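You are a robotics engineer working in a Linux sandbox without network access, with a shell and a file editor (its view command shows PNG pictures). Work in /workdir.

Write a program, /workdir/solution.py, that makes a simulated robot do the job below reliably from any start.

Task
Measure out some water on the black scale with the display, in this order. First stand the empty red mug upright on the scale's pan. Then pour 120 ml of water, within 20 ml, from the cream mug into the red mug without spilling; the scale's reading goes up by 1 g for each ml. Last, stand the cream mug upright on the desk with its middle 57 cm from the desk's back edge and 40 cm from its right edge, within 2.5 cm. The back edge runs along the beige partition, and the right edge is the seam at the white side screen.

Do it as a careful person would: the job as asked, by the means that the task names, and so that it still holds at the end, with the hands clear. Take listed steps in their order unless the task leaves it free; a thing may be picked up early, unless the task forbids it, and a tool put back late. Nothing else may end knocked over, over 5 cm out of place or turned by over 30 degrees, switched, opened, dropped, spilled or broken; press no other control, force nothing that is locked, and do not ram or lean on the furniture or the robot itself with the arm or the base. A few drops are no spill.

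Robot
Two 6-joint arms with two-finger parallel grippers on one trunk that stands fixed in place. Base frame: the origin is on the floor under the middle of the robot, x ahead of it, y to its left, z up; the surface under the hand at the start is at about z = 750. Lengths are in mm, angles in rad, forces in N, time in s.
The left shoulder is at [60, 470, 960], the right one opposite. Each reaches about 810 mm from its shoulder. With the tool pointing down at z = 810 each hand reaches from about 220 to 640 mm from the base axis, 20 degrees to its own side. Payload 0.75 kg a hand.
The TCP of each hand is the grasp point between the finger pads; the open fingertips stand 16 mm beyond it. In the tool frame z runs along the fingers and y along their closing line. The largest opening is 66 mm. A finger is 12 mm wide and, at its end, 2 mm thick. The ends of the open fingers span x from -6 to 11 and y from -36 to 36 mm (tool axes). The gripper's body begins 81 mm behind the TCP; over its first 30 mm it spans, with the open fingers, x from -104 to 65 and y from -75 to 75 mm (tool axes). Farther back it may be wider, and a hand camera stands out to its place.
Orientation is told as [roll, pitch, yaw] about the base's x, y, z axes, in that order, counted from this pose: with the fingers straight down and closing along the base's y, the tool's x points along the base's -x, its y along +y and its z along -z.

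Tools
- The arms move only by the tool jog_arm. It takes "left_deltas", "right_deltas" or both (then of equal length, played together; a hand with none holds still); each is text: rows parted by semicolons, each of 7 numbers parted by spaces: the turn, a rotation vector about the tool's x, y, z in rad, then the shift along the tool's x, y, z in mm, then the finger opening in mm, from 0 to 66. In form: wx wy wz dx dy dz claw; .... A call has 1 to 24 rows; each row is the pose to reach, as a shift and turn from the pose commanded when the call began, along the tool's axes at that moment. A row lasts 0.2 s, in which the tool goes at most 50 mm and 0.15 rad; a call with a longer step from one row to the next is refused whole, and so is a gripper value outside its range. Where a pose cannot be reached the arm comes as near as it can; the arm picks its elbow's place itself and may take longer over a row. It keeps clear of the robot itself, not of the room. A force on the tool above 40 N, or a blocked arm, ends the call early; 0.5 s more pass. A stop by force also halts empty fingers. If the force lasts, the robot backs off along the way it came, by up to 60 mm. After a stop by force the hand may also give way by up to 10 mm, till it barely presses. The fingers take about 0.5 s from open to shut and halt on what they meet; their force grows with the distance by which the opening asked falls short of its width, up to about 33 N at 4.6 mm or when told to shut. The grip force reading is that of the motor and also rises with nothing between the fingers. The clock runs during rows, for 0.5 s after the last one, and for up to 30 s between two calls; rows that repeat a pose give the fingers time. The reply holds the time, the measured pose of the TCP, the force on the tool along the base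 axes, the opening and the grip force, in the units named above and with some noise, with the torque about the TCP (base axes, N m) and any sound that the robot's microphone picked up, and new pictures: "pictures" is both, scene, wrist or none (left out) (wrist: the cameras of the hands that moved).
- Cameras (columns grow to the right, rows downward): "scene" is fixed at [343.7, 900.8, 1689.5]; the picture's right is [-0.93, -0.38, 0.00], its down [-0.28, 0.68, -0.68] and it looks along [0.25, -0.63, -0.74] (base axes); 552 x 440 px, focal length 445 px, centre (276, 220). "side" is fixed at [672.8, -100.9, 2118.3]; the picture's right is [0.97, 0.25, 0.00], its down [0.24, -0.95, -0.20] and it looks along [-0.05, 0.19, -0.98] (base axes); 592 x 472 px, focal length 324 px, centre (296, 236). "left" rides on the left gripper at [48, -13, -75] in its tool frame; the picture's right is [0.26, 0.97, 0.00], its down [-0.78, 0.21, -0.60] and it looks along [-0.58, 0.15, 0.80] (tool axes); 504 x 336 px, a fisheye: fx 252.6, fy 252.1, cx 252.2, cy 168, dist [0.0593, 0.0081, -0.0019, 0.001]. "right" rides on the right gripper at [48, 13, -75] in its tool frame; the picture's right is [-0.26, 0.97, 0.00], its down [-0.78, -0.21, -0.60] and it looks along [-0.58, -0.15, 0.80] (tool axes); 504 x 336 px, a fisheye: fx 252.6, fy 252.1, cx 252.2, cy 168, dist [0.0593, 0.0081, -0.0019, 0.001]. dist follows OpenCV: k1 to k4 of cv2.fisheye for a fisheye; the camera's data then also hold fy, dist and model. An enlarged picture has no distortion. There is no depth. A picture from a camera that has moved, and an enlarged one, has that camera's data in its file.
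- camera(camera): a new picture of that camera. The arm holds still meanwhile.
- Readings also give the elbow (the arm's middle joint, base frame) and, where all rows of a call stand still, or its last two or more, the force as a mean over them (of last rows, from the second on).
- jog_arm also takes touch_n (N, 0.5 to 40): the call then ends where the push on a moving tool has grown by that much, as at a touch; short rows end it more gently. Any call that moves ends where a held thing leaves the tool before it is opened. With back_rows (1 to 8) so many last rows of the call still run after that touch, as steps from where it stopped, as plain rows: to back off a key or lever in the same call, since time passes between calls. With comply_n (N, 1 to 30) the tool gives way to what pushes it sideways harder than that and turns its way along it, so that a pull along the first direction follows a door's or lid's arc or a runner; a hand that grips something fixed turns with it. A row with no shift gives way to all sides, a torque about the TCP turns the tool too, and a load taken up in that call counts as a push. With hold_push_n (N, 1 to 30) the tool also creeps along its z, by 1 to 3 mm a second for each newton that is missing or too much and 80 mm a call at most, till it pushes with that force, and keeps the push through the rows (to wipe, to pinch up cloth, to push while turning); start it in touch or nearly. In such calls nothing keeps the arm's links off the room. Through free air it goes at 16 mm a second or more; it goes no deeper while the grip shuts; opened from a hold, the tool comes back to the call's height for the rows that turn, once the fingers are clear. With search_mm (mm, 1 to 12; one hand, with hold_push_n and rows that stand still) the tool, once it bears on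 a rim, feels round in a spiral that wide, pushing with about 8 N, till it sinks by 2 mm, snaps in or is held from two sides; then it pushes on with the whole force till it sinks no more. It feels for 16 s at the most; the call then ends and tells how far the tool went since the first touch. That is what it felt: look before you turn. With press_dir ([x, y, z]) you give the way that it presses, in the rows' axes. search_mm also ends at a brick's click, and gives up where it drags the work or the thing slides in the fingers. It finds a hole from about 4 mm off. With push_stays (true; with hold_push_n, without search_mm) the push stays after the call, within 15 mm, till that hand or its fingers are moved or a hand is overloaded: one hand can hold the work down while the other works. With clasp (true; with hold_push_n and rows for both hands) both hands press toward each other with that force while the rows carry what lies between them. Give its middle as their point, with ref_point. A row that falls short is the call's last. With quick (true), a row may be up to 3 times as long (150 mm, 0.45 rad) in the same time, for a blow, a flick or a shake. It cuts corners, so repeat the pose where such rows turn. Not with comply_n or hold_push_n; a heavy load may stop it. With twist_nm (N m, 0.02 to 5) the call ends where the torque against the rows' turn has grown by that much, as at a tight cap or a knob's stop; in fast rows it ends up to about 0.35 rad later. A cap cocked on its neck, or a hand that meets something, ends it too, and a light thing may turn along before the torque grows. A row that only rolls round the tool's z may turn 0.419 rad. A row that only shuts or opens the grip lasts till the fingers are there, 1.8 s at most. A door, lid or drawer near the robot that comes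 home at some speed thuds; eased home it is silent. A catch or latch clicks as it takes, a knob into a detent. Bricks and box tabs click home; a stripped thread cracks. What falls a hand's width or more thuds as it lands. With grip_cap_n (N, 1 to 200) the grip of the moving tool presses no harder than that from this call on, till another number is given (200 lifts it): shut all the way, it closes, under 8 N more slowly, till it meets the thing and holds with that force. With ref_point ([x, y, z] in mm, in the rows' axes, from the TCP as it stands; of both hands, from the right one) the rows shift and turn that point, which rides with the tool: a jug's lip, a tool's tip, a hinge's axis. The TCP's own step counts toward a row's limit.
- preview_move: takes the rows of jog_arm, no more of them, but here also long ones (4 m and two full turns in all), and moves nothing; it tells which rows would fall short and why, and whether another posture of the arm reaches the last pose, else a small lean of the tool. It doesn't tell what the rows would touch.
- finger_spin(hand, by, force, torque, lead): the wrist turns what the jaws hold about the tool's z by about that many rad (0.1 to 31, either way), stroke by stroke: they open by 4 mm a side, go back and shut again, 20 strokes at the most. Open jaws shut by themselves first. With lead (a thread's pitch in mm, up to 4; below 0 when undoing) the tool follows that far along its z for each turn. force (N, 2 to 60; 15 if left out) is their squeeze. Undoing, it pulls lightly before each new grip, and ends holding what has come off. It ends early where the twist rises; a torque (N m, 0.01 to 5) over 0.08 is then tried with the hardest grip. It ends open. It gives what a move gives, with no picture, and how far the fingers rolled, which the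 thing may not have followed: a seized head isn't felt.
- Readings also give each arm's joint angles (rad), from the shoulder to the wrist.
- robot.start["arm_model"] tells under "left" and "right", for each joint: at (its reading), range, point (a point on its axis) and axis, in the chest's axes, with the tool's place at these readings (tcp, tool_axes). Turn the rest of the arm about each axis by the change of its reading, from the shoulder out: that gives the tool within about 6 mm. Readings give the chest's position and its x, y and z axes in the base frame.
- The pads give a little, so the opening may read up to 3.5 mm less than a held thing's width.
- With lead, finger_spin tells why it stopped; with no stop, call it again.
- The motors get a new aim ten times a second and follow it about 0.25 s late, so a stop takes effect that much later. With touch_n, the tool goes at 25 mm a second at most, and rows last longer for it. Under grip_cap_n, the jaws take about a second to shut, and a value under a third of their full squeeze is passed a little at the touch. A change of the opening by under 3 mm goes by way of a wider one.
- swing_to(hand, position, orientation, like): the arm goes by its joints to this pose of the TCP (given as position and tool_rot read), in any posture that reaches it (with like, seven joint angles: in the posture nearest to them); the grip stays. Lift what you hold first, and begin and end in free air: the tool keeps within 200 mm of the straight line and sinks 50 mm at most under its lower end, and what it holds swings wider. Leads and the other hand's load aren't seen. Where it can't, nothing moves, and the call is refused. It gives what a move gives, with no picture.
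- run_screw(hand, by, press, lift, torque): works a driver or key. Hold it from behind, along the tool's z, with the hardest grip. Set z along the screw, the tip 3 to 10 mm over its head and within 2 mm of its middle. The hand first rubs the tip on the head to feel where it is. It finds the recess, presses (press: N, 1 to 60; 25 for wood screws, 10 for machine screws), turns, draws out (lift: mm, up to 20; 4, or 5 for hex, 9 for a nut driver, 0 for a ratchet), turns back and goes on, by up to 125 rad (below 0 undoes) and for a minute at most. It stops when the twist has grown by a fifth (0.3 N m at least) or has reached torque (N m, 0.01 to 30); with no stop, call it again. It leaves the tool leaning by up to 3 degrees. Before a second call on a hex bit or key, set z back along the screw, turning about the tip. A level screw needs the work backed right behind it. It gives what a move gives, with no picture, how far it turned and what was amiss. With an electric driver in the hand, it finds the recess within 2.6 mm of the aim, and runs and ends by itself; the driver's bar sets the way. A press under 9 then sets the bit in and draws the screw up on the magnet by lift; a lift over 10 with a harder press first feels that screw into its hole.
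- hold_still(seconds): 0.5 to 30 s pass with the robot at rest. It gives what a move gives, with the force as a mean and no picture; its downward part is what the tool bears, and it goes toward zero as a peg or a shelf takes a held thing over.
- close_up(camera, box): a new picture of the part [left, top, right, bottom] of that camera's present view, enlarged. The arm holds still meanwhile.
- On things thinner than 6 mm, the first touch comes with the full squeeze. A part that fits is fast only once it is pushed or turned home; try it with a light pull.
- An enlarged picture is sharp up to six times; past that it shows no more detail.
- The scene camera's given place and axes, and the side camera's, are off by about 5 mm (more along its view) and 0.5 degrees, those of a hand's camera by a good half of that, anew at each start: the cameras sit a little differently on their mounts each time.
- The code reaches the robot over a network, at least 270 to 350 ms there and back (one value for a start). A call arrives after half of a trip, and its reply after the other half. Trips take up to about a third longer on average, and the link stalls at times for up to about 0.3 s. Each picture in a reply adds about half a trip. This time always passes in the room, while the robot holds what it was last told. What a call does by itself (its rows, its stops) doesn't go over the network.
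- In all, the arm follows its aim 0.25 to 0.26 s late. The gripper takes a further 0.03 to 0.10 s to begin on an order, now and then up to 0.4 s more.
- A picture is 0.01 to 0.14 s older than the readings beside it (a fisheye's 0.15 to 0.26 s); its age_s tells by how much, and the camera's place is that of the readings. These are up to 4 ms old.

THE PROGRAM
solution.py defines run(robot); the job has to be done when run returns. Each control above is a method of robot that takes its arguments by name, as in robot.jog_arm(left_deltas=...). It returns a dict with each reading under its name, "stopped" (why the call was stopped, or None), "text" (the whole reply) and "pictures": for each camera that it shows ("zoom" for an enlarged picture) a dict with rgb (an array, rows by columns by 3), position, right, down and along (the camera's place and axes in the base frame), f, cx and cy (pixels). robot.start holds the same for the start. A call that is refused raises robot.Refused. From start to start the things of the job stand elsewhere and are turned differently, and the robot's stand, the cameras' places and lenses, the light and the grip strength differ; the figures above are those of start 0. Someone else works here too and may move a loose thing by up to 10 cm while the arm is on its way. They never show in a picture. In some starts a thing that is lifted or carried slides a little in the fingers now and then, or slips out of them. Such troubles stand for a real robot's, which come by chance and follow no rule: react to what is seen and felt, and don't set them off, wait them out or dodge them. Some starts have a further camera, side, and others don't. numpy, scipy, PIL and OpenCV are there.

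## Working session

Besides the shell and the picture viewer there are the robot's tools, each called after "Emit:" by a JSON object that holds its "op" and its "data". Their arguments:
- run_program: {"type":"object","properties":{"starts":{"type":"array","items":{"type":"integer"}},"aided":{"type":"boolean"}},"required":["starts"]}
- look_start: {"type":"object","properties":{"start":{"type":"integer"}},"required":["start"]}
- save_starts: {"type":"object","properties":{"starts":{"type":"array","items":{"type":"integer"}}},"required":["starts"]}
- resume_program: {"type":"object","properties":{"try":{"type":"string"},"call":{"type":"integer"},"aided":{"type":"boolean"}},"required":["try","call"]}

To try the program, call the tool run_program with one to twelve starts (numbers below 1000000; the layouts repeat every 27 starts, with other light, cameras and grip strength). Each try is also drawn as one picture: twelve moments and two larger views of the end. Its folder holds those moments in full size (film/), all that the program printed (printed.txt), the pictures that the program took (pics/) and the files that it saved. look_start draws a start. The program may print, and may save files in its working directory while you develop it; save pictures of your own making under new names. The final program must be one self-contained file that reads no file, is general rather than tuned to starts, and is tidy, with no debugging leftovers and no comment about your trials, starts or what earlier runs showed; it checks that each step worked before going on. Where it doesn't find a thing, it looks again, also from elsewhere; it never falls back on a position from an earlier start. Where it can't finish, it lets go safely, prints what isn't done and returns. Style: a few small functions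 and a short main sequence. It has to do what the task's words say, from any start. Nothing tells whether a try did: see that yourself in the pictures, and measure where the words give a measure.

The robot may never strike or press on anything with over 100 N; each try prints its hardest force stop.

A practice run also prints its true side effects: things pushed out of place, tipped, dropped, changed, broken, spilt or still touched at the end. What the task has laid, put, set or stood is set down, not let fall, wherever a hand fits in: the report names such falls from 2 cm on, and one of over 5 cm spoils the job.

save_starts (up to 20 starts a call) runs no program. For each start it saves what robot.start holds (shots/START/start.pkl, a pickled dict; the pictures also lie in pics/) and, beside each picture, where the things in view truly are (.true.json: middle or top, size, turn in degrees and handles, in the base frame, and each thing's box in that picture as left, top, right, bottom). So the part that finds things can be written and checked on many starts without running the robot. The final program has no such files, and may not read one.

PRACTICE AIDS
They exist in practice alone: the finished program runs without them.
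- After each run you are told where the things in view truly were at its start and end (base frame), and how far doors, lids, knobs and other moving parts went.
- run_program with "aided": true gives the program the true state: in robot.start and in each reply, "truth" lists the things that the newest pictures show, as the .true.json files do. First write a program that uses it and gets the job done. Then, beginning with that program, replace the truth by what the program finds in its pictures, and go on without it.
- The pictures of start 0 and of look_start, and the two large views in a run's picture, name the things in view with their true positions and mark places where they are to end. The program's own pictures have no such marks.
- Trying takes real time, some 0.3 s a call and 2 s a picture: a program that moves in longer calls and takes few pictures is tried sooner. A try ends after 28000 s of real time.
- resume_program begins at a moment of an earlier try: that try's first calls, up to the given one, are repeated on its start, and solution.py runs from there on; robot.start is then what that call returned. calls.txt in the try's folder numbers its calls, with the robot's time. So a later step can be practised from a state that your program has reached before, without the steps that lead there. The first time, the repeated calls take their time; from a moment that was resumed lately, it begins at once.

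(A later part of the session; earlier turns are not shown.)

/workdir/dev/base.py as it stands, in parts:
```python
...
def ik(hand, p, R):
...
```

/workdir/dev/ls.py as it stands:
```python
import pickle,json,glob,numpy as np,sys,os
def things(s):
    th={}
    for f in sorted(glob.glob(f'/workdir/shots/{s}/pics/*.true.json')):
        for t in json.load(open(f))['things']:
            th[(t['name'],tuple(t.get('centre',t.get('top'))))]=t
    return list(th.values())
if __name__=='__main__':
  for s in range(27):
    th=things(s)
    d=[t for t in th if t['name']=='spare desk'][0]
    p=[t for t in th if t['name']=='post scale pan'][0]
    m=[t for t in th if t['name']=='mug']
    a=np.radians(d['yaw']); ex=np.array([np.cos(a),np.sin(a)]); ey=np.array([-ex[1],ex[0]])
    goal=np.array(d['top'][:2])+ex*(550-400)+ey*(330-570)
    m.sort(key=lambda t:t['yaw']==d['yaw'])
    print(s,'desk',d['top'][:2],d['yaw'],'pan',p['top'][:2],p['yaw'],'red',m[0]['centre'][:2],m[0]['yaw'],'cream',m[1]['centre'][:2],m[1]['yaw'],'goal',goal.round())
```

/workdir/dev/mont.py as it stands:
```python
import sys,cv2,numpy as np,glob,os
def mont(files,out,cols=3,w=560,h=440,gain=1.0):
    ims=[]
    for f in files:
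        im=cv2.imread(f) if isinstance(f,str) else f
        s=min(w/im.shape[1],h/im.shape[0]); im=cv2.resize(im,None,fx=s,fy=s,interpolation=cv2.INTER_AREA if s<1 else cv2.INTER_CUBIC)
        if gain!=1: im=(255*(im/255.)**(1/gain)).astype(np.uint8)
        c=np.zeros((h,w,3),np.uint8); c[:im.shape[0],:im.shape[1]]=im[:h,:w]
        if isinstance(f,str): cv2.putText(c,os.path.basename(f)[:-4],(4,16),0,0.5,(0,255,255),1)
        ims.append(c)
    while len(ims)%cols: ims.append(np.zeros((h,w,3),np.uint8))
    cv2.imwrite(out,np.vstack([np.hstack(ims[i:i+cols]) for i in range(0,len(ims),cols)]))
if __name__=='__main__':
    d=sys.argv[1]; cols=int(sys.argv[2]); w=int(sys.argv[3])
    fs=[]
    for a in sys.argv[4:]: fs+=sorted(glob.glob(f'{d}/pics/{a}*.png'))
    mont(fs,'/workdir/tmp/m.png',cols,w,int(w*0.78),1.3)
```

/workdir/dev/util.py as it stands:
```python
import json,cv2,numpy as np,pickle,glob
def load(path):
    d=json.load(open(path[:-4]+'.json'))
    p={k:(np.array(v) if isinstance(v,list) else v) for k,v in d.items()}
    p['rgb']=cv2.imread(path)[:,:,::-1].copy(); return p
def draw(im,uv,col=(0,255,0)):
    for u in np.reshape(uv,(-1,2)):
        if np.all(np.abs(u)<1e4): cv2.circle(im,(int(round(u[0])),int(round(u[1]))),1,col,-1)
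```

View /workdir/tmp/m.png

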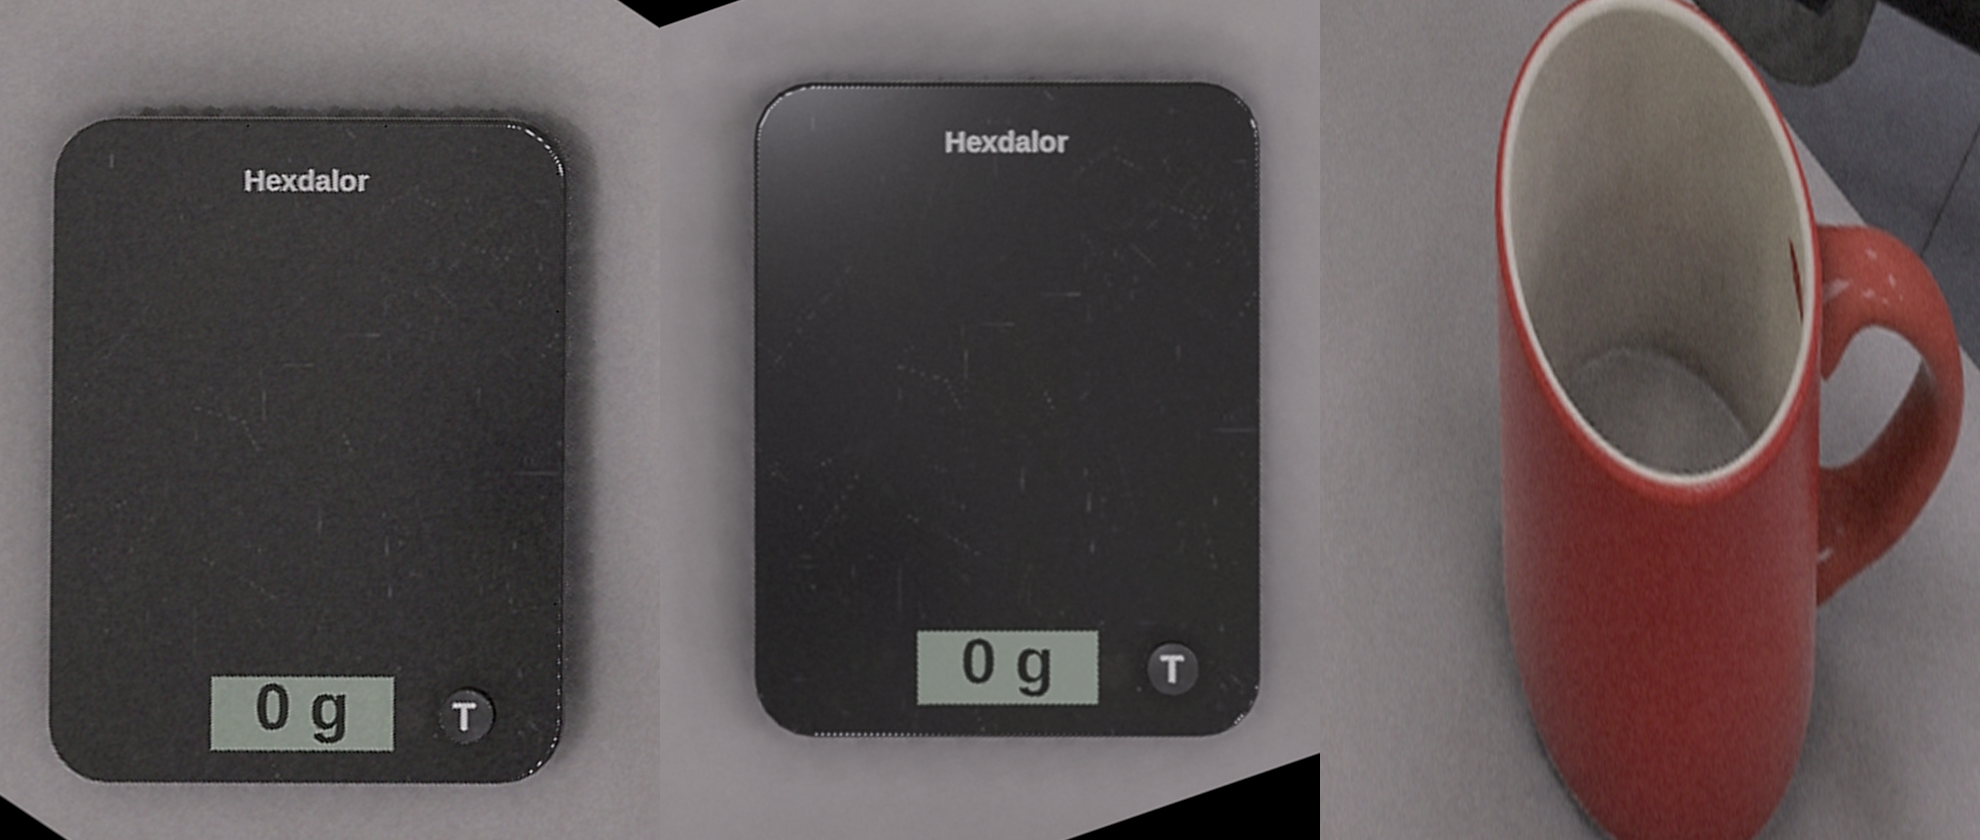

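```bash
cd /workdir; mkdir -p src; cat > src/a_head.py <<'E'
"""Stand the red mug on the scale, pour 120 ml into it from the cream mug, and set the cream mug down at its mark.

Lengths are in mm, angles in rad, and places are in the robot's base frame.
"""
import itertools

import cv2
import numpy as np
from scipy.ndimage import gaussian_filter1d
from scipy.spatial.transform import Rotation

AMOUNT, FROM_BACK, FROM_RIGHT = 120, 570.0, 400.0
DESK_Z, SCALE_Z = 750.0, 768.0
MUG_R, MUG_H, WALL_R, HANDLE_R = 39.0, 95.0, 37.0, 77.0
SCALE_HALF, DISPLAY_HALF = np.array([110.0, 85.0]), np.array([12.0, 30.0])
PAN_AT, DISPLAY_AT = np.array([18.0, 0.0, 0.0]), np.array([-86.5, 0.0, 0.0])
X, Y, Z = np.eye(3)
DOWN = np.diag([-1.0, 1.0, -1.0])
DEG = np.pi / 180


class Failure(Exception):
    """A step of the job could not be done."""


# ---------------------------------------------------------------- geometry

def norm(v):
    return np.linalg.norm(v, axis=-1)


def unit(v):
    return v / (norm(v)[..., None] + 1e-12)


def turn(vector):
    return Rotation.from_rotvec(vector).as_matrix()


def turn_of(matrix):
    return Rotation.from_matrix(matrix).as_rotvec()


def heading(angle):
    return np.stack([np.cos(angle), np.sin(angle), np.zeros_like(angle, float)], -1)


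def azimuth(v):
    return np.arctan2(v[..., 1], v[..., 0])


def wrap(angle):
    return (angle + np.pi) % (2 * np.pi) - np.pi


def grid(*axes):
    return np.stack(np.meshgrid(*axes, indexing='ij'), -1).astype(float)

E
cat > src/b_vision.py <<'E'

# ---------------------------------------------------------------- fitting models to pictures

LIGHT, YELLOW, RED = range(3)
STEP, RIDGE = 1, 2


class Body:
    """A pose that pictures may correct; spread tells how far off it may be (three shifts, three turns)."""

    def __init__(self, p, R, spread):
        self.place(p, R, spread)

    def place(self, p, R, spread):
        self.p, self.R = np.array(p, float), np.array(R)
        self.guess, self.spread = (self.p, self.R), np.array(spread, float)

    def drift(self):
        return np.r_[self.p - self.guess[0], turn_of(self.R @ self.guess[1].T)]

    def at(self, local):
        return self.p + np.asarray(local) @ self.R.T


class View:
    """A picture as light, yellowness and redness. Its mount holds how the camera truly lies against its data."""

    def __init__(self, picture, white, mount):
        self.picture, self.mount = picture, mount
        r, g, b = cv2.split(picture['rgb'].astype(np.float32) / np.float32(white))
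        self.channels = [cv2.GaussianBlur(c, (0, 0), 0.7) for c in ((r + g + b) / 3, (r + g) / 2 - b, r - g)]

    def eye(self):
        return self.mount.at(self.picture['position'] - self.mount.guess[0])

    def project(self, points):
        pic = self.picture
        q = (points - self.eye()) @ self.mount.R @ np.array([pic['right'], pic['down'], pic['along']]).T
        if pic.get('model') == 'fisheye':
            off = np.hypot(q[..., 0], q[..., 1]) + 1e-9
            angle = np.minimum(np.arctan2(off, q[..., 2]), 1.5)
            scale = angle * np.polyval([*pic['dist'][::-1], 1], angle ** 2) / off
        else:
            scale = 1 / np.maximum(q[..., 2], 1e-3)
        return q[..., :2] * scale[..., None] * [pic['f'], pic.get('fy', pic['f'])] + [pic['cx'], pic['cy']]

    def sample(self, image, pixels):
        """Values of an image at these pixels; nan outside it."""
        flat = np.clip(pixels, -9, 9999).reshape(-1, pixels.shape[-2], 2).astype(np.float32)
        parts = [cv2.remap(image, flat[i:i + 30000], None, cv2.INTER_LINEAR, borderValue=np.nan)
                 for i in range(0, len(flat), 30000)]
        return np.concatenate(parts).reshape(pixels.shape[:-1])

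    def read(self, channel, points):
        return self.sample(self.channels[channel], self.project(points))


def white_of(picture):
    """The colour of the plain bright surfaces in a whole picture."""
    pixels = picture['rgb'].reshape(-1, 3)[::7].astype(float)
    return np.median(pixels[pixels.min(1) >= np.percentile(pixels.min(1), 70)], axis=0)


def find_edge(view, points, tangents, inner, channel, kind, least, reach):
    """Looks across a model curve for its step or ridge; gives the curve's normals, the hits and which are good."""
    pixels = view.project(points)
    along = unit(view.project(points + tangents) - pixels)
    normals = along[:, ::-1] * [1, -1]
    normals *= np.sign(np.sum(normals * (pixels - view.project(inner)), -1, keepdims=True))
    per_mm = view.picture['f'] / norm(points - view.eye()).mean()
    reach = max(reach * per_mm, 2.5)
    width = max(1.0, reach / 12, (0.4 if kind == STEP else 1.0) * per_mm)
    count = int(2 * reach / width) + 8
    offsets = np.arange(-count, count + 1) * width / 2
    profile = view.sample(view.channels[abs(channel)], pixels[:, None] + offsets[:, None] * normals[:, None])
    response = -gaussian_filter1d(profile, 2, order=kind, truncate=3) * (5 if kind == STEP else 12) * np.sign(least)
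    response = np.nan_to_num(response)
    favoured = np.minimum(response, 6 * abs(least)) + 0.1 * response
    best = np.argmax((favoured * np.exp(-(offsets / reach) ** 2))[:, 7:-7], axis=1) + 7
    rows = np.arange(len(points))
    for _ in range(3):
        best = np.clip(best + np.sign(response[rows, best + 1] - response[rows, best - 1]).astype(int)
                       * (np.maximum(response[rows, best + 1], response[rows, best - 1]) > response[rows, best]),
                       1, 2 * count - 1)
    before, peak, after = (response[rows, best + k] for k in (-1, 0, 1))
    shift = offsets[best] + np.clip((before - after) / (before + after - 2 * peak - 1e-9), -1, 1) * width / 4
    good = (peak > abs(least)) & (before > 0) & (after > 0)
    return normals, pixels + shift[:, None] * normals, good, per_mm


def adjust(views, things, reaches=(14, 10, 7, 5, 3.5, 2.5, 2.5)):
    """Moves the things and the cameras till the things' outlines lie on the pictures' edges.

    Gives, for each thing and view, the share of the outline that found its edge.
    """
    bodies = list(dict.fromkeys([*things, *(view.mount for view in views)]))
    slot = {body: slice(6 * i, 6 * i + 6) for i, body in enumerate(bodies)}
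    stiffness = np.concatenate([body.spread for body in bodies]) ** -2.0
    for reach in reaches:
        rows, misses, noises, owners = [], [], [], []
        totals = np.full((len(things), len(views)), 1e-9)
        for (i, thing), (j, view) in itertools.product(enumerate(things), enumerate(views)):
            for points, tangents, inner, *look in thing.curves(view.eye()):
                normals, hits, good, per_mm = find_edge(view, points, tangents, inner, *look, reach)
                totals[i, j] += len(points)
                points, normals, hits = points[good], normals[good], hits[good]
                pixels = view.project(points)
                slope = np.stack([np.sum((view.project(points + e) - pixels) * normals, -1) for e in (X, Y, Z)], -1)
                row = np.zeros((len(points), len(stiffness)))
                row[:, slot[thing]] = np.c_[slope, np.cross(points - thing.p, slope)]
                row[:, slot[view.mount]] = -np.c_[slope, np.cross(points - view.mount.p, slope)]
                rows.append(row / per_mm)
                misses.append(np.sum((hits - pixels) * normals, -1) / per_mm)
                noises.append(np.full(len(points), 0.6 + 0.5 / per_mm))
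                owners.append(np.full(len(points), i * len(views) + j))
        rows, misses, noises, owners = map(np.concatenate, (rows, misses, noises, owners))
        pull = stiffness * np.concatenate([body.drift() for body in bodies])
        change = np.zeros(len(stiffness))
        for slack in (1.0, 0.6, 0.4, 0.25, 0.25):
            rest = misses - rows @ change
            weights = 1 / (1 + (rest / (slack * reach + noises / 2)) ** 2) ** 2 / (1.5 * noises) ** 2
            information = (rows.T * weights) @ rows + np.diag(stiffness)
            change = np.linalg.solve(information, (rows.T * weights) @ misses - pull)
        for body in bodies:
            body.p, body.R = body.p + change[slot[body]][:3], turn(change[slot[body]][3:]) @ body.R
    close = np.abs(misses - rows @ change) < noises
    return np.bincount(owners[close], minlength=totals.size).reshape(totals.shape) / totals


def peaks(scores, places, count, apart):
    """Indices of the best scores, no two of them at nearby places."""
    scores, found = scores.copy(), []
    for _ in range(count):
        found.append(int(np.argmax(scores)))
        scores[norm(places - places[found[-1]]) < apart] = -np.inf
    return found


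# ---------------------------------------------------------------- the things

STANDING = [80, 80, 0.3, 0.002, 0.002, 0.002]
LYING = [80, 80, 0.3, 0.002, 0.002, 0.5]
FIXED_CAMERA = [6, 6, 8, 0.009, 0.009, 0.009]
HAND_CAMERA = [8, 8, 8, 0.08, 0.08, 0.08]


class Mug(Body):
    """Its place is the middle of its foot; its z runs up its axis and its x towards the handle."""

    def __init__(self, name):
        super().__init__(Z * DESK_Z, np.eye(3), STANDING)
        self.name = name

    def tint(self, view):
        """How much each pixel looks like this mug's glaze, from 0 to 1."""
        light, yellow, red = view.channels
        if self.name == 'red':
            return np.clip((red - 0.08) / 0.15, 0, 1) * (yellow < 0.8 * red + 0.05)
        return np.clip((yellow - 0.04) / 0.08, 0, 1) * (red < 0.5 * yellow + 0.03) * (light > 0.45)

    def curves(self, eye):
        local = (eye - self.p) @ self.R
        facing, half = azimuth(local), np.arccos(min(MUG_R / norm(local[:2]), 0.99))
        near = facing + np.linspace(-half, half, 22)[1:-1]
        far = facing + np.linspace(half, 2 * np.pi - half, 26)[1:-1]
        glaze = (RED, STEP, 0.08) if self.name == 'red' else (YELLOW, STEP, 0.04)
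        middle, top = self.at(Z * MUG_H / 2), self.at(Z * MUG_H)

        def arc(angles, radius, height):
            return self.at(radius * heading(angles) + height * Z), heading(angles + np.pi / 2) @ self.R.T

        sides = MUG_R * heading(facing + np.array([[half], [-half]])) + np.linspace(10, MUG_H - 6, 12)[:, None] * Z
        found = [(self.at(sides.reshape(-1, 3)), self.R[:, 2], middle, *glaze),
                 (*arc(near if local[2] > 0 else far, MUG_R - 1, 1.0), middle, *glaze)]
        if local[2] < MUG_H + 0.1 * norm(local):
            return found + [(*arc(near, MUG_R - 0.5, MUG_H - 0.5), middle, *glaze)]
        if self.name == 'red':
            return found + [(*arc(near, WALL_R, MUG_H), top, RED, STEP, -0.08),
                            (*arc(far, WALL_R - 0.8, MUG_H - 0.5), top, LIGHT, RIDGE, 0.04)]
        return found + [(*arc(np.r_[near, far], WALL_R, MUG_H - 0.5), top, LIGHT, RIDGE, 0.03),
                        (*arc(far[::2], MUG_R - 0.5, MUG_H - 0.5), middle, *glaze)]

    def candidates(self, view, feet):
        """The few of these places at which an upright mug best explains the picture's colours."""
        towards = view.eye() - feet
        facing = azimuth(towards)[:, None]
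        half = np.arccos(np.minimum(MUG_R / norm(towards[:, :2]), 0.99))[:, None]
        spots = [(a, 0) for a in (-0.7, -0.35, 0, 0.35, 0.7)] + [(a, h) for a in (-1, 1) for h in (0.2, 0.5, 0.8)]
        spots += [(a, 1) for a in ((-0.6, -0.3, 0, 0.3, 0.6) if self.name == 'red' else (-1.7, -1.35, 1.35, 1.7, 2))]
        angles, heights = np.array(spots).T
        outwards = heading(facing + half * angles)
        rim = feet[:, None] + MUG_R * outwards + heights[:, None] * MUG_H * Z
        across = outwards + np.outer((heights == 1) * 1.0 - (heights == 0), Z)
        if self.name == 'red':
            across[:, heights == 1] -= 2 * outwards[:, heights == 1]
        tint = self.tint(view).astype(np.float32)
        inside, outside = (view.sample(tint, view.project(rim + k * across)) for k in (-5, 5))
        scores = np.nan_to_num(inside - outside).mean(1)
        return feet[peaks(scores, feet, 3, 30)]

    def find_handle(self, views):
        """Turns the mug about its axis to where the pictures show its handle, or at least leave room for it."""
        angles = np.arange(72) * 5 * DEG
        bow = np.array([(50, 84), (58, 83), (66, 77), (71, 66), (70, 54), (64, 41), (55, 30), (48, 24)])
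        points = self.at(heading(angles)[:, None] * bow[:, :1] + bow[:, 1:] * Z)
        body = self.at((heading(angles)[:, None] * (MUG_R + 2) + np.outer([0, MUG_H], Z)).reshape(-1, 3))
        scores = np.zeros(len(angles))
        for view in views:
            telling = np.ones(view.channels[0].shape, np.uint8)
            hull = cv2.convexHull(np.clip(view.project(body), -5000, 5000).round().astype(np.int32))
            cv2.fillConvexPoly(telling, hull, 0)
            tint = self.tint(view)
            evidence = np.where(tint > 0, 1.5 * tint - 0.5, -0.5 * (view.channels[LIGHT] > 0.5)) * telling
            scores += np.nan_to_num(view.sample(evidence.astype(np.float32), view.project(points))).mean(1)
        scores = gaussian_filter1d(scores, 1, mode='wrap')
        self.place(self.p, self.R @ turn(Z * angles[np.argmax(scores)]), self.spread)
        return scores.max() - scores[np.abs(wrap(angles - angles[np.argmax(scores)])) > 50 * DEG].max()


def rectangle(half, margin, count):
    """Points on a rectangle's sides, short of its corners, with their tangents and outward directions."""
    spread = np.linspace(-1, 1, count)[:, None]
    sides = [(sign * half[i] * out + spread * (half[1 - i] - margin) * along, along, sign * out)
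             for i, (out, along) in enumerate(((X, Y), (Y, X))) for sign in (-1, 1)]
    return [np.concatenate([np.broadcast_to(side[k], (count, 3)) for side in sides]) for k in range(3)]


class Scale(Body):
    """Its place is the middle of its top; its x runs from the display towards the pan."""
    name = 'scale'

    def __init__(self):
        super().__init__(Z * SCALE_Z, np.eye(3), LYING)

    def curves(self, eye):
        points, tangents, outwards = rectangle(SCALE_HALF, 22, 16)
        points = points - 3.0 * Z * (np.sum((eye - self.at(points)) @ self.R * outwards, -1) > 0)[:, None]
        pane, pane_tangents, _ = rectangle(DISPLAY_HALF, 3, 8)
        return [(self.at(points), tangents @ self.R.T, self.p, LIGHT, STEP, -0.12),
                (self.at(pane + DISPLAY_AT), pane_tangents @ self.R.T, self.at(DISPLAY_AT), LIGHT, STEP, 0.15)]

    def candidates(self, view, places):
        """The few places and turns at which a dark slab with a pale green display best explains the picture."""
        light, _, red = view.channels
        green = (np.clip(-red / 0.08, 0, 1) * np.clip((light - 0.5) / 0.2, 0, 1)).astype(np.float32)
        around = 10 * heading(np.arange(6) * 60 * DEG)
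        scores = np.nan_to_num(view.sample(green, view.project(places[:, None] + around))).mean(1)
        displays = places[peaks(scores, places, 40, 12)]
        turns = turn(np.arange(72)[:, None] * 5 * DEG * Z)
        rim, _, outwards = rectangle(SCALE_HALF, 22, 5)
        pane, _, pane_outwards = rectangle(DISPLAY_HALF, 5, 3)
        pale = np.r_[rim + 8 * outwards - DISPLAY_AT, pane - 4 * pane_outwards]
        dark = np.r_[rim - 6 * outwards - DISPLAY_AT, pane + 5 * pane_outwards]
        pale, dark = (view.read(LIGHT, displays[:, None, None] + spots @ turns.transpose(0, 2, 1)) for spots in (pale, dark))
        scores = np.nan_to_num(np.clip(pale - dark, -0.4, 0.4)).mean(-1)
        best = peaks(scores.max(1), displays, 3, 30)
        return [(displays[i] - turns[scores[i].argmax()] @ DISPLAY_AT, turns[scores[i].argmax()]) for i in best]

E
cat > dev/t1.py <<'E'
import sys,time; sys.path.insert(0,'/workdir/dev')
exec(open('/workdir/src/a_head.py').read()+open('/workdir/src/b_vision.py').read())
from ls import things
import pickle
from util import draw
from mont import mont
np.set_printoptions(precision=2,suppress=True,linewidth=200)
def truth(s):
    th=things(s); d=[t for t in th if t['name']=='spare desk'][0]; p=[t for t in th if t['name']=='post scale pan'][0]
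    m=sorted([t for t in th if t['name']=='mug'],key=lambda t:t['yaw']==d['yaw'])
    out={}
    for n,t in zip(('red','cream'),m):
        c=np.array(t['centre'])-19*heading(t['yaw']*DEG); c[2]=750; out[n]=(c,t['yaw']*DEG)
    a=(p['yaw']+90)*DEG; out['scale']=(np.array(p['top'])-18*heading(a),a)
    a=(d['yaw']+90)*DEG; out['desk']=(np.array(d['top'])+390*heading(a)+610*heading(a-np.pi/2),a)
    return out
def overlay(v,ths):
    im=v.picture['rgb'][:,:,::-1].copy()
    for t in ths:
        for c in t.curves(v.eye()): draw(im,v.project(c[0]))
    return im
if __name__=='__main__':
  for s in range(34):
    st=pickle.load(open(f'/workdir/shots/{s}/start.pkl','rb')); T=truth(s)
    for cam in sys.argv[1:]:
        pic=st['pictures'][cam]; t0=time.time()
        v=View(pic,white_of(pic),Body(pic['position'],np.eye(3),np.array(FIXED_CAMERA)*0.001))
        out=f'{s:2d} {cam} '
        for th in (Mug('red'),Mug('cream'),Scale()):
            pl=grid(np.arange(140,820,6),np.arange(-480,640,6),[th.p[2]]).reshape(-1,3)
            res=[]
            for c in th.candidates(v,pl):
                th.place(*(c if th.name=='scale' else (c,np.eye(3))),th.spread)
                sh=adjust([v],[th])[0,0]; res.append((sh,th.p,th.R))
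            b=max(res,key=lambda r:r[0]); th.place(b[1],b[2],th.spread)
            m=th.find_handle([v]) if th.name!='scale' else 0
            out+=f"| {th.name} {np.array([r[0] for r in res])} {(th.p-T[th.name][0])[:2].round().astype(int)} {wrap(azimuth(th.R[:,0])-T[th.name][1])/DEG:.0f} {m:.2f} "
        print(out,f'{time.time()-t0:.1f}')
E
python3 dev/t1.py scene
```

```text
 0 scene | red [0.68 0.17 0.17] [ 6 -3] 6 0.66 | cream [0.61 0.61 0.16] [ 5 -2] -5 0.48 | scale [0.91 0.18 0.18] [5 4] 0 0.00  0.3
 1 scene | red [0.64 0.64 0.26] [ 15 -22] 1 0.40 | cream [0.64 0.63 0.63] [ 14 -27] -0 0.33 | scale [0.85 0.21 0.29] [ 14 -17] 0 0.00  0.3
 2 scene | red [0.72 0.72 0.72] [0 2] 7 0.15 | cream [0.62 0.31 0.62] [-3  2] -0 0.20 | scale [0.86 0.23 0.28] [-2  4] 0 0.00  0.3
 3 scene | red [0.62 0.59 0.09] [ 9 -3] 4 0.52 | cream [0.82 0.22 0.19] [10 -3] -5 0.19 | scale [0.72 0.72 0.2 ] [11 -6] -1 0.00  0.3
 4 scene | red [0.72 0.14 0.2 ] [-19   8] 1 0.67 | cream [0.65 0.33 0.66] [-16   6] -0 0.74 | scale [1.   1.   0.24] [-12   8] -1 0.00  0.3
 5 scene | red [0.62 0.62 0.2 ] [ 12 -18] -2 0.20 | cream [0.8  0.27 0.46] [ 12 -20] -0 0.06 | scale [0.85 0.23 0.28] [ 16 -26] -1 0.00  0.3
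 6 scene | red [0.76 0.76 0.18] [12 -1] 0 0.43 | cream [0.83 0.77 0.24] [10 -3] -0 0.73 | scale [0.83 0.83 0.07] [15 -6] -1 0.00  0.3
 7 scene | red [0.57 0.14 0.57] [-11 -12] 3 0.79 | cream [0.75 0.32 0.15] [ -9 -13] 5 0.19 | scale [0.67 0.28 0.24] [ -9 -16] -0 0.00  0.3
 8 scene | red [0.83 0.84 0.83] [-7 10] 2 0.17 | cream [0.72 0.24 0.22] [-5  6] -0 0.11 | scale [0.82 0.22 0.28] [-4  6] -1 0.00  0.3
 9 scene | red [0.74 0.75 0.19] [9 2] -3 0.88 | cream [0.6  0.26 0.19] [11  3] -0 0.21 | scale [0.67 0.22 0.23] [9 8] 2 0.00  0.3
10 scene | red [0.76 0.76 0.15] [ 4 -1] 161 0.00 | cream [0.82 0.26 0.2 ] [ 5 -3] -5 0.19 | scale [0.69 0.27 0.2 ] [ 5 -7] -1 0.00  0.3
11 scene | red [0.61 0.61 0.61] [-14   8] -1 0.31 | cream [0.73 0.23 0.21] [-12   7] -0 0.13 | scale [0.96 0.96 0.27] [-12   6] -0 0.00  0.3
12 scene | red [0.78 0.78 0.11] [-4  0] -3 0.62 | cream [0.71 0.25 0.28] [-2 -4] 0 0.53 | scale [0.94 0.2  0.26] [-1 -5] -1 0.00  0.3
13 scene | red [0.66 0.12 0.12] [-2 -1] 3 0.55 | cream [0.67 0.17 0.29] [ 1 -2] -0 0.63 | scale [0.99 0.99 0.2 ] [ 2 -2] -0 0.00  0.3
14 scene | red [0.7  0.7  0.15] [  2 -14] -1 0.49 | cream [0.8  0.29 0.23] [  2 -17] -0 0.20 | scale [0.66 0.27 0.21] [  4 -22] -2 0.00  0.3
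15 scene | red [0.59 0.18 0.08] [-5 24] -4 0.78 | cream [0.74 0.38 0.16] [-3 22] -30 0.12 | scale [0.82 0.82 0.23] [-6 27] -0 0.00  0.3
16 scene | red [0.73 0.73 0.73] [ 7 -7] 2 0.16 | cream [0.56 0.57 0.57] [ 9 -6] -0 0.06 | scale [0.91 0.21 0.19] [ 6 -1] 1 0.00  0.3
17 scene | red [0.6  0.18 0.18] [-2 10] -5 0.89 | cream [0.74 0.32 0.2 ] [-2  6] -25 0.18 | scale [0.79 0.24 0.28] [-2  8] -1 0.00  0.3
18 scene | red [0.66 0.12 0.12] [-13   5] 7 0.85 | cream [0.74 0.25 0.2 ] [-9  2] -0 0.19 | scale [0.75 0.21 0.28] [-12   3] 0 0.00  0.3
19 scene | red [0.76 0.15 0.18] [-21   3] 9 0.80 | cream [0.69 0.22 0.78] [-260  115] -120 0.00 | scale [0.85 0.85 0.26] [-18   1] -1 0.00  0.3
20 scene | red [0.74 0.73 0.74] [-9 11] -1 0.34 | cream [0.78 0.32 0.78] [-9  8] -0 0.00 | scale [0.83 0.26 0.27] [-10   8] -0 0.00  0.3
21 scene | red [0.74 0.73 0.74] [4 6] 0 0.22 | cream [0.68 0.35 0.74] [-194  108] 45 0.09 | scale [0.99 0.99 0.27] [7 2] -0 0.00  0.3
22 scene | red [0.78 0.2  0.16] [ 14 -10] -4 0.89 | cream [0.64 0.27 0.22] [ 13 -11] 0 0.22 | scale [0.75 0.2  0.1 ] [ 14 -16] -1 0.00  0.3
23 scene | red [0.66 0.1  0.66] [ 11 -13] -1 0.47 | cream [0.74 0.28 0.3 ] [  9 -14] -0 0.38 | scale [0.75 0.26 0.21] [ 11 -16] -1 0.00  0.3
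24 scene | red [0.66 0.14 0.12] [-5  6] 3 0.88 | cream [0.77 0.74 0.26] [-3  3] -0 0.66 | scale [0.84 0.2  0.25] [-2  3] -1 0.00  0.3
25 scene | red [0.67 0.67 0.68] [-5  9] 2 0.00 | cream [0.77 0.18 0.17] [-6  8] -0 0.52 | scale [0.96 0.27 0.19] [-5  7] -1 0.00  0.3
26 scene | red [0.66 0.66 0.66] [-10  -1] -154 0.00 | cream [0.68 0.35 0.19] [-11  -2] 10 0.19 | scale [0.68 0.18 0.17] [-11  -5] -1 0.00  0.3
27 scene | red [0.69 0.17 0.69] [-3  1] 6 0.86 | cream [0.73 0.37 0.73] [-3  3] -0 0.15 | scale [0.91 0.26 0.27] [-4  8] 1 0.00  0.3
28 scene | red [0.62 0.61 0.31] [ 8 12] 1 0.64 | cream [0.66 0.66 0.66] [ 4 11] 0 0.15 | scale [0.65 0.23 0.24] [ 5 10] 0 0.00  0.3
29 scene | red [0.66 0.66 0.66] [ -6 -11] -3 0.18 | cream [0.69 0.31 0.69] [ -6 -14] 0 0.04 | scale [0.91 0.91 0.21] [-5 -6] 0 0.00  0.3
30 scene | red [0.49 0.49 0.12] [-6  2] -1 0.51 | cream [0.79 0.28 0.14] [-5  0] -10 0.17 | scale [0.73 0.21 0.28] [-5 -1] -1 0.00  0.3
31 scene | red [0.69 0.14 0.14] [-5  5] 6 0.60 | cream [0.68 0.29 0.32] [-4  3] -0 0.81 | scale [0.99 0.99 0.25] [-1  4] -0 0.00  0.3
32 scene | red [0.72 0.72 0.09] [-15   2] 3 0.20 | cream [0.65 0.24 0.67] [-53 111] 40 0.04 | scale [0.82 0.82 0.29] [-15  -1] -0 0.00  0.3
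33 scene | red [0.75 0.75 0.12] [-4  8] 0 0.47 | cream [0.66 0.85 0.2 ] [-161   51] 40 0.19 | scale [0.98 0.24 0.25] [-2  6] -0 0.00  0.3
```

```bash
cd /workdir; python3 - <<'E'
s=open('src/b_vision.py').read()
s=s.replace("(r + g + b) / 3, (r + g) / 2 - b, r - g)","(r + g + b) / 3, g - b, r - g)")
s=s.replace("(yellow < 0.8 * red + 0.05)","(yellow < 0.3 * red + 0.05)").replace("(red < 0.5 * yellow + 0.03)","(red < 0.6 * yellow + 0.03)")
s=s.replace('''def peaks(''','''def aim(view, things):
    """Turns a hand's camera, whose data may be far off, to where the things' outlines show the most contrast."""
    turns = turn(grid(*[np.linspace(-11, 11, 15) * DEG] * 3).reshape(-1, 3))
    eye, scores = view.eye(), 0
    for thing in things:
        for points, tangents, inner, channel, kind, least in thing.curves(eye):
            if kind == STEP:
                rays = unit(points - eye)[::2]
                across = unit(np.cross(points - eye, tangents))[::2]
                across *= 0.022 * np.sign(np.sum(across * (points - inner)[::2], -1, keepdims=True))
                inside, outside = (view.read(channel, eye + 300 * (rays + k * across) @ turns) for k in (-1, 1))
                scores = scores + np.nan_to_num(np.clip((inside - outside) / (2 * least), -1, 1)).sum(1)
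    scores = scores - 30 * norm(turn_of(turns))
    view.mount.R = turns[np.argmax(scores)] @ view.mount.R


def peaks(''')
open('src/b_vision.py','w').write(s)
E
python3 dev/t1.py scene side| awk '{print}' | sed 's/| scale.*//' | cut -c1-120 | sed -n '30,68p'
cat > dev/cal.py <<'E'
from t1 import *
import base,glob,json
from util import load
class Paper(Body):
    name='paper'
    def __init__(s,c):
        c=np.array(c,float); s.c=c; super().__init__(c.mean(0),np.eye(3),[.1,.1,.1,1e-4,1e-4,1e-4])
    def curves(s,eye):
        P=np.concatenate([np.linspace(s.c[i],s.c[(i+1)%4],14)[1:-1] for i in range(4)]); T=np.concatenate([[unit(s.c[(i+1)%4]-s.c[i])]*12 for i in range(4)])
        return [(P,T,s.p,LIGHT,STEP,0.1)]
FIX=[.1,.1,.1,1e-4,1e-4,1e-4]
def world(s,skip=()):
    T=truth(s); ths=[]
    for th in (Mug('red'),Mug('cream'),Scale()):
        if th.name in skip: continue
        th.place(T[th.name][0],turn(Z*T[th.name][1]),FIX); ths.append(th)
    return ths
def calib(pic,ths):
    v=View(pic,white_of(pic),Body(pic['position'],np.eye(3),[20,20,20,.2,.2,.2]))
    aim(v,ths); sh=adjust([v],ths,(20,14,10,7,5,3.5,2.5,2.5,2.5))
    return v,sh
if __name__=='__main__':
    ths=world(4)+[Paper([[648,43,750],[663,-105,750],[872,-83,750],[857,65,750]]),Paper([[706,388,750],[686,241,750],[894,212,750],[914,359,750]])]
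    ims=[]
    for f in sorted(glob.glob('/workdir/runs/005_start4/pics/*_left.png'))+['/workdir/runs/005_start4/pics/000_right.png']:
        pic=load(f); v,sh=calib(pic,ths)
        C=np.array([pic['right'],pic['down'],pic['along']]).T
        Ct=np.array([[0.26,0.97,0],[-0.78,0.21,-0.6],[-0.58,0.15,0.8]]).T if 'left' in f else np.array([[-0.26,0.97,0],[-0.78,-0.21,-0.6],[-0.58,-0.15,0.8]]).T
        U,_,Vt=np.linalg.svd(C@Ct.T); Rt=U@Vt
        tcp=pic['position']-Rt@[48,-13 if 'left' in f else 13,-75]
        d=v.mount.drift()
        tp=v.mount.at(tcp-pic['position'])-tcp; wr=tcp-200*Rt[:,2]; wp=v.mount.at(wr-pic['position'])-wr
        print(f[-12:],sh[:,0],'cam',d[:3].round(),'rot',(d[3:]/DEG).round(1),'tool',(Rt.T@d[3:]/DEG).round(1),'tcp',tp.round(),'wrist',wp.round(),base.ik('left' if 'left' in f else 'right',tcp,Rt))
        ims.append(overlay(v,ths))
    mont(ims,'/workdir/tmp/m.png',4,450,300,1.3)
E
python3 dev/cal.py
```

```text
14 side | red [0.58 0.15 0.17] [-2  7] -1 1.15 | cream [0.46 0.06 0.48] [ 31 -56] 175 0.17 
15 scene | red [0.59 0.18 0.08] [-5 24] -4 0.78 | cream [0.71 0.39 0.26] [-3 23] -30 0.13 
15 side | red [0.73 0.14 0.73] [-5 -4] 1 0.37 | cream [0.51 0.2  0.07] [-7 -3] -0 1.20 
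16 scene | red [0.73 0.73 0.73] [ 7 -7] 2 0.16 | cream [0.57 0.57 0.22] [ 9 -6] -135 0.00 
16 side | red [0.67 0.24 0.25] [0 4] 2 0.87 | cream [0.7  0.24 0.21] [-2  3] 0 0.73 
17 scene | red [0.6  0.18 0.18] [-2 10] -5 0.89 | cream [0.69 0.32 0.18] [-2  6] -25 0.16 
17 side | red [0.73 0.18 0.73] [-10  -2] 0 0.44 | cream [0.55 0.28 0.27] [-12  -3] -0 1.18 
18 scene | red [0.66 0.12 0.12] [-13   5] 7 0.85 | cream [0.72 0.25 0.19] [-9  2] -0 0.19 
18 side | red [0.75 0.16 0.08] [-6  5] 2 0.92 | cream [0.49 0.49 0.23] [-5  3] -0 1.14 
19 scene | red [0.76 0.15 0.18] [-21   3] 9 0.80 | cream [0.68 0.24 0.28] [-16   0] -0 0.30 
19 side | red [0.69 0.7  0.69] [-2 -7] -1 0.29 | cream [0.72 0.27 0.27] [ 2 -7] 0 0.49 
20 scene | red [0.74 0.73 0.74] [-9 11] -1 0.34 | cream [0.79 0.34 0.79] [-9  8] -0 0.00 
20 side | red [0.72 0.12 0.12] [-1 -7] -1 1.02 | cream [0.58 0.12 0.23] [-2 -9] -0 0.88 
21 scene | red [0.74 0.73 0.74] [4 6] 0 0.22 | cream [0.67 0.33 0.2 ] [4 2] -0 0.58 
21 side | red [0.61 0.14 0.16] [-9 -5] -5 0.95 | cream [0.75 0.16 0.28] [-8 -8] -0 0.64 
22 scene | red [0.78 0.2  0.16] [ 14 -10] -4 0.89 | cream [0.66 0.29 0.22] [ 13 -10] 0 0.21 
22 side | red [0.64 0.25 0.24] [-2 -2] 1 0.63 | cream [0.4  0.25 0.12] [ 1 -4] 0 0.90 
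23 scene | red [0.66 0.1  0.66] [ 11 -13] -1 0.47 | cream [0.76 0.28 0.22] [  9 -13] -0 0.38 
23 side | red [0.75 0.24 0.19] [3 1] -1 0.81 | cream [0.64 0.57 0.24] [ 2 -1] 0 1.01 
24 scene | red [0.66 0.14 0.12] [-5  6] 3 0.88 | cream [0.7  0.28 0.25] [-4  3] 0 0.65 
24 side | red [0.59 0.18 0.25] [-6  9] -2 1.06 | cream [0.65 0.14 0.1 ] [-5  8] -0 0.98 
25 scene | red [0.67 0.67 0.68] [-5  9] 2 0.00 | cream [0.76 0.15 0.2 ] [-6  8] -0 0.52 
25 side | red [0.65 0.18 0.12] [ 1 -2] -3 0.77 | cream [0.64 0.23 0.27] [ 0 -4] 0 1.12 
26 scene | red [0.66 0.66 0.66] [-10  -1] -154 0.00 | cream [0.74 0.37 0.2 ] [-10  -1] 5 0.19 
26 side | red [0.57 0.23 0.16] [ 3 -4] 1 0.73 | cream [0.51 0.26 0.21] [ 4 -4] 0 0.85 
27 scene | red [0.69 0.17 0.69] [-3  1] 6 0.86 | cream [0.77 0.34 0.22] [-3  3] -0 0.10 
27 side | red [0.73 0.14 0.12] [ 5 -4] 1 0.66 | cream [0.78 0.6  0.14] [ 1 -4] -0 1.02 
28 scene | red [0.62 0.61 0.31] [ 8 12] 1 0.64 | cream [0.64 0.38 0.2 ] [ 4 12] 0 0.10 
28 side | red [0.68 0.12 0.18] [-6  5] -4 0.77 | cream [0.72 0.19 0.55] [-8  2] -0 1.00 
29 scene | red [0.66 0.66 0.66] [ -6 -11] -3 0.18 | cream [0.68 0.28 0.29] [ -6 -14] -150 0.01 
29 side | red [0.75 0.22 0.08] [-12   2] -3 0.85 | cream [0.65 0.25 0.22] [-15  -1] 0 0.86 
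30 scene | red [0.49 0.49 0.12] [-6  2] -1 0.51 | cream [0.79 0.28 0.15] [-5  1] -5 0.17 
30 side | red [0.75 0.17 0.14] [-5 -7] -1 0.65 | cream [0.64 0.2  0.26] [-5 -7] -0 0.78 
31 scene | red [0.69 0.14 0.14] [-5  5] 6 0.60 | cream [0.67 0.29 0.32] [-3  3] -0 0.77 
31 side | red [0.7  0.12 0.14] [-7 -5] 1 0.58 | cream [0.74 0.27 0.57] [-6 -5] 0 0.78 
32 scene | red [0.72 0.72 0.09] [-15   2] 3 0.20 | cream [0.71 0.2  0.25] [-14  -1] -160 0.00 
32 side | red [0.73 0.25 0.17] [5 7] 3 1.10 | cream [0.54 0.18 0.2 ] [5 4] -0 1.15 
33 scene | red [0.75 0.75 0.12] [-4  8] 0 0.47 | cream [0.67 0.22 0.2 ] [-3  5] -0 0.57 
33 side | red [0.42 0.19 0.14] [-3 -3] -5 0.75 | cream [0.59 0.27 0.19] [ 1 -5] 0 0.86 
000_left.png [0.12 0.9  0.75 0.   1.  ] cam [ 5. -4.  6.] rot [-7.4  1.2  2.2] tool [ 7.5  1.2 -2.1] tcp [  3. -12.   4.] wrist [ 7. 14.  2.] [ 0.27 -0.08  1.46 -0.    1.77  0.27]
003_left.png [0.   0.73 0.06 1.   0.58] cam [5. 1. 4.] rot [-6.7  4.2  6.1] tool [ 4.  -1.4 -9.1] tcp [6. 3. 4.] wrist [12. 17.  1.] [ 0.76  0.35  1.55 -0.02  0.75  0.02]
012_left.png [0.   0.71 0.12 0.96 0.6 ] cam [ 4.  1. -4.] rot [-6.8  4.5  5.3] tool [ 4.9 -1.3 -8.3] tcp [ 4.  2. -4.] wrist [12. 17. -7.] [ 0.76  0.34  1.44 -0.01  0.92  0.02]
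018_left.png [0.   0.71 0.11 0.96 0.56] cam [ 5.  1. 11.] rot [-6.8  4.3  5.9] tool [ 4.2 -1.4 -8.9] tcp [ 6.  3. 11.] wrist [12. 16.  8.] [ 0.76  0.35  1.55 -0.02  0.75  0.02]
044_left.png [0.   0.39 0.03 0.15 0.1 ] cam [  8. -12.  21.] rot [-1.6  2.   1.1] tool [ 1.8  0.  -2.2] tcp [  7. -13.  20.] wrist [11. -8. 18.] [ 0.63  0.32  1.38  0.42  1.02 -0.18]
051_left.png [0.   0.87 0.   0.06 0.  ] cam [45.  8. 20.] rot [-5.2  3.9 -5.4] tool [7.8 3.3 0.8] tcp [36.  1. 24.] wrist [59.  9.  8.] [ 0.49  0.38  1.41  0.92  1.13 -0.37]
060_left.png [0.41 0.01 0.65 0.4  0.79] cam [ 2. -5.  2.] rot [-7.   2.1  6.6] tool [ 7.5 -0.  -6.4] tcp [-1. -9.  0.] wrist [ 6. 17. -1.] [ 0.49  0.1   1.86 -0.    1.21  0.18]
069_left.png [0.55 0.   0.66 0.48 0.79] cam [ 1. -4. -5.] rot [-7.3  2.3  5.5] tool [ 7.8  0.1 -5.1] tcp [ -2. -10.  -7.] wrist [ 5. 17. -8.] [ 0.49  0.05  1.73 -0.    1.4   0.18]
075_left.png [0.39 0.1  0.66 0.42 0.79] cam [ 1. -5.  8.] rot [-7.1  2.2  6.2] tool [ 7.5  0.  -6.1] tcp [-1. -9.  7.] wrist [ 5. 16.  5.] [ 0.49  0.07  1.85 -0.    1.22  0.18]
101_left.png [0.45 0.29 0.45 0.94 1.  ] cam [ 3. -3.  5.] rot [-6.6  1.2  4.9] tool [ 6.8 -2.3 -4.1] tcp [ 4. -8.  8.] wrist [ 1. 16. -1.] [ 0.3   0.02  1.71  0.34  1.44 -0.04]
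108_left.png [0.61 0.63 0.5  1.   0.5 ] cam [ 8.  3. 10.] rot [-7.3  0.2  6.2] tool [ 7.  -5.7 -3.1] tcp [14. -1. 17.] wrist [-1. 20. -2.] [ 0.1   0.06  1.8   0.75  1.5  -0.34]
00_right.png [0.83 0.75 0.36 1.   0.08] cam [-2. 10. -0.] rot [ 0.4 -0.9 -2.6] tool [-0.4 -0.9  2.6] tcp [-1.  8.  0.] wrist [-4.  7.  0.] [1.12 0.82 0.32 0.   2.02 1.12]
```

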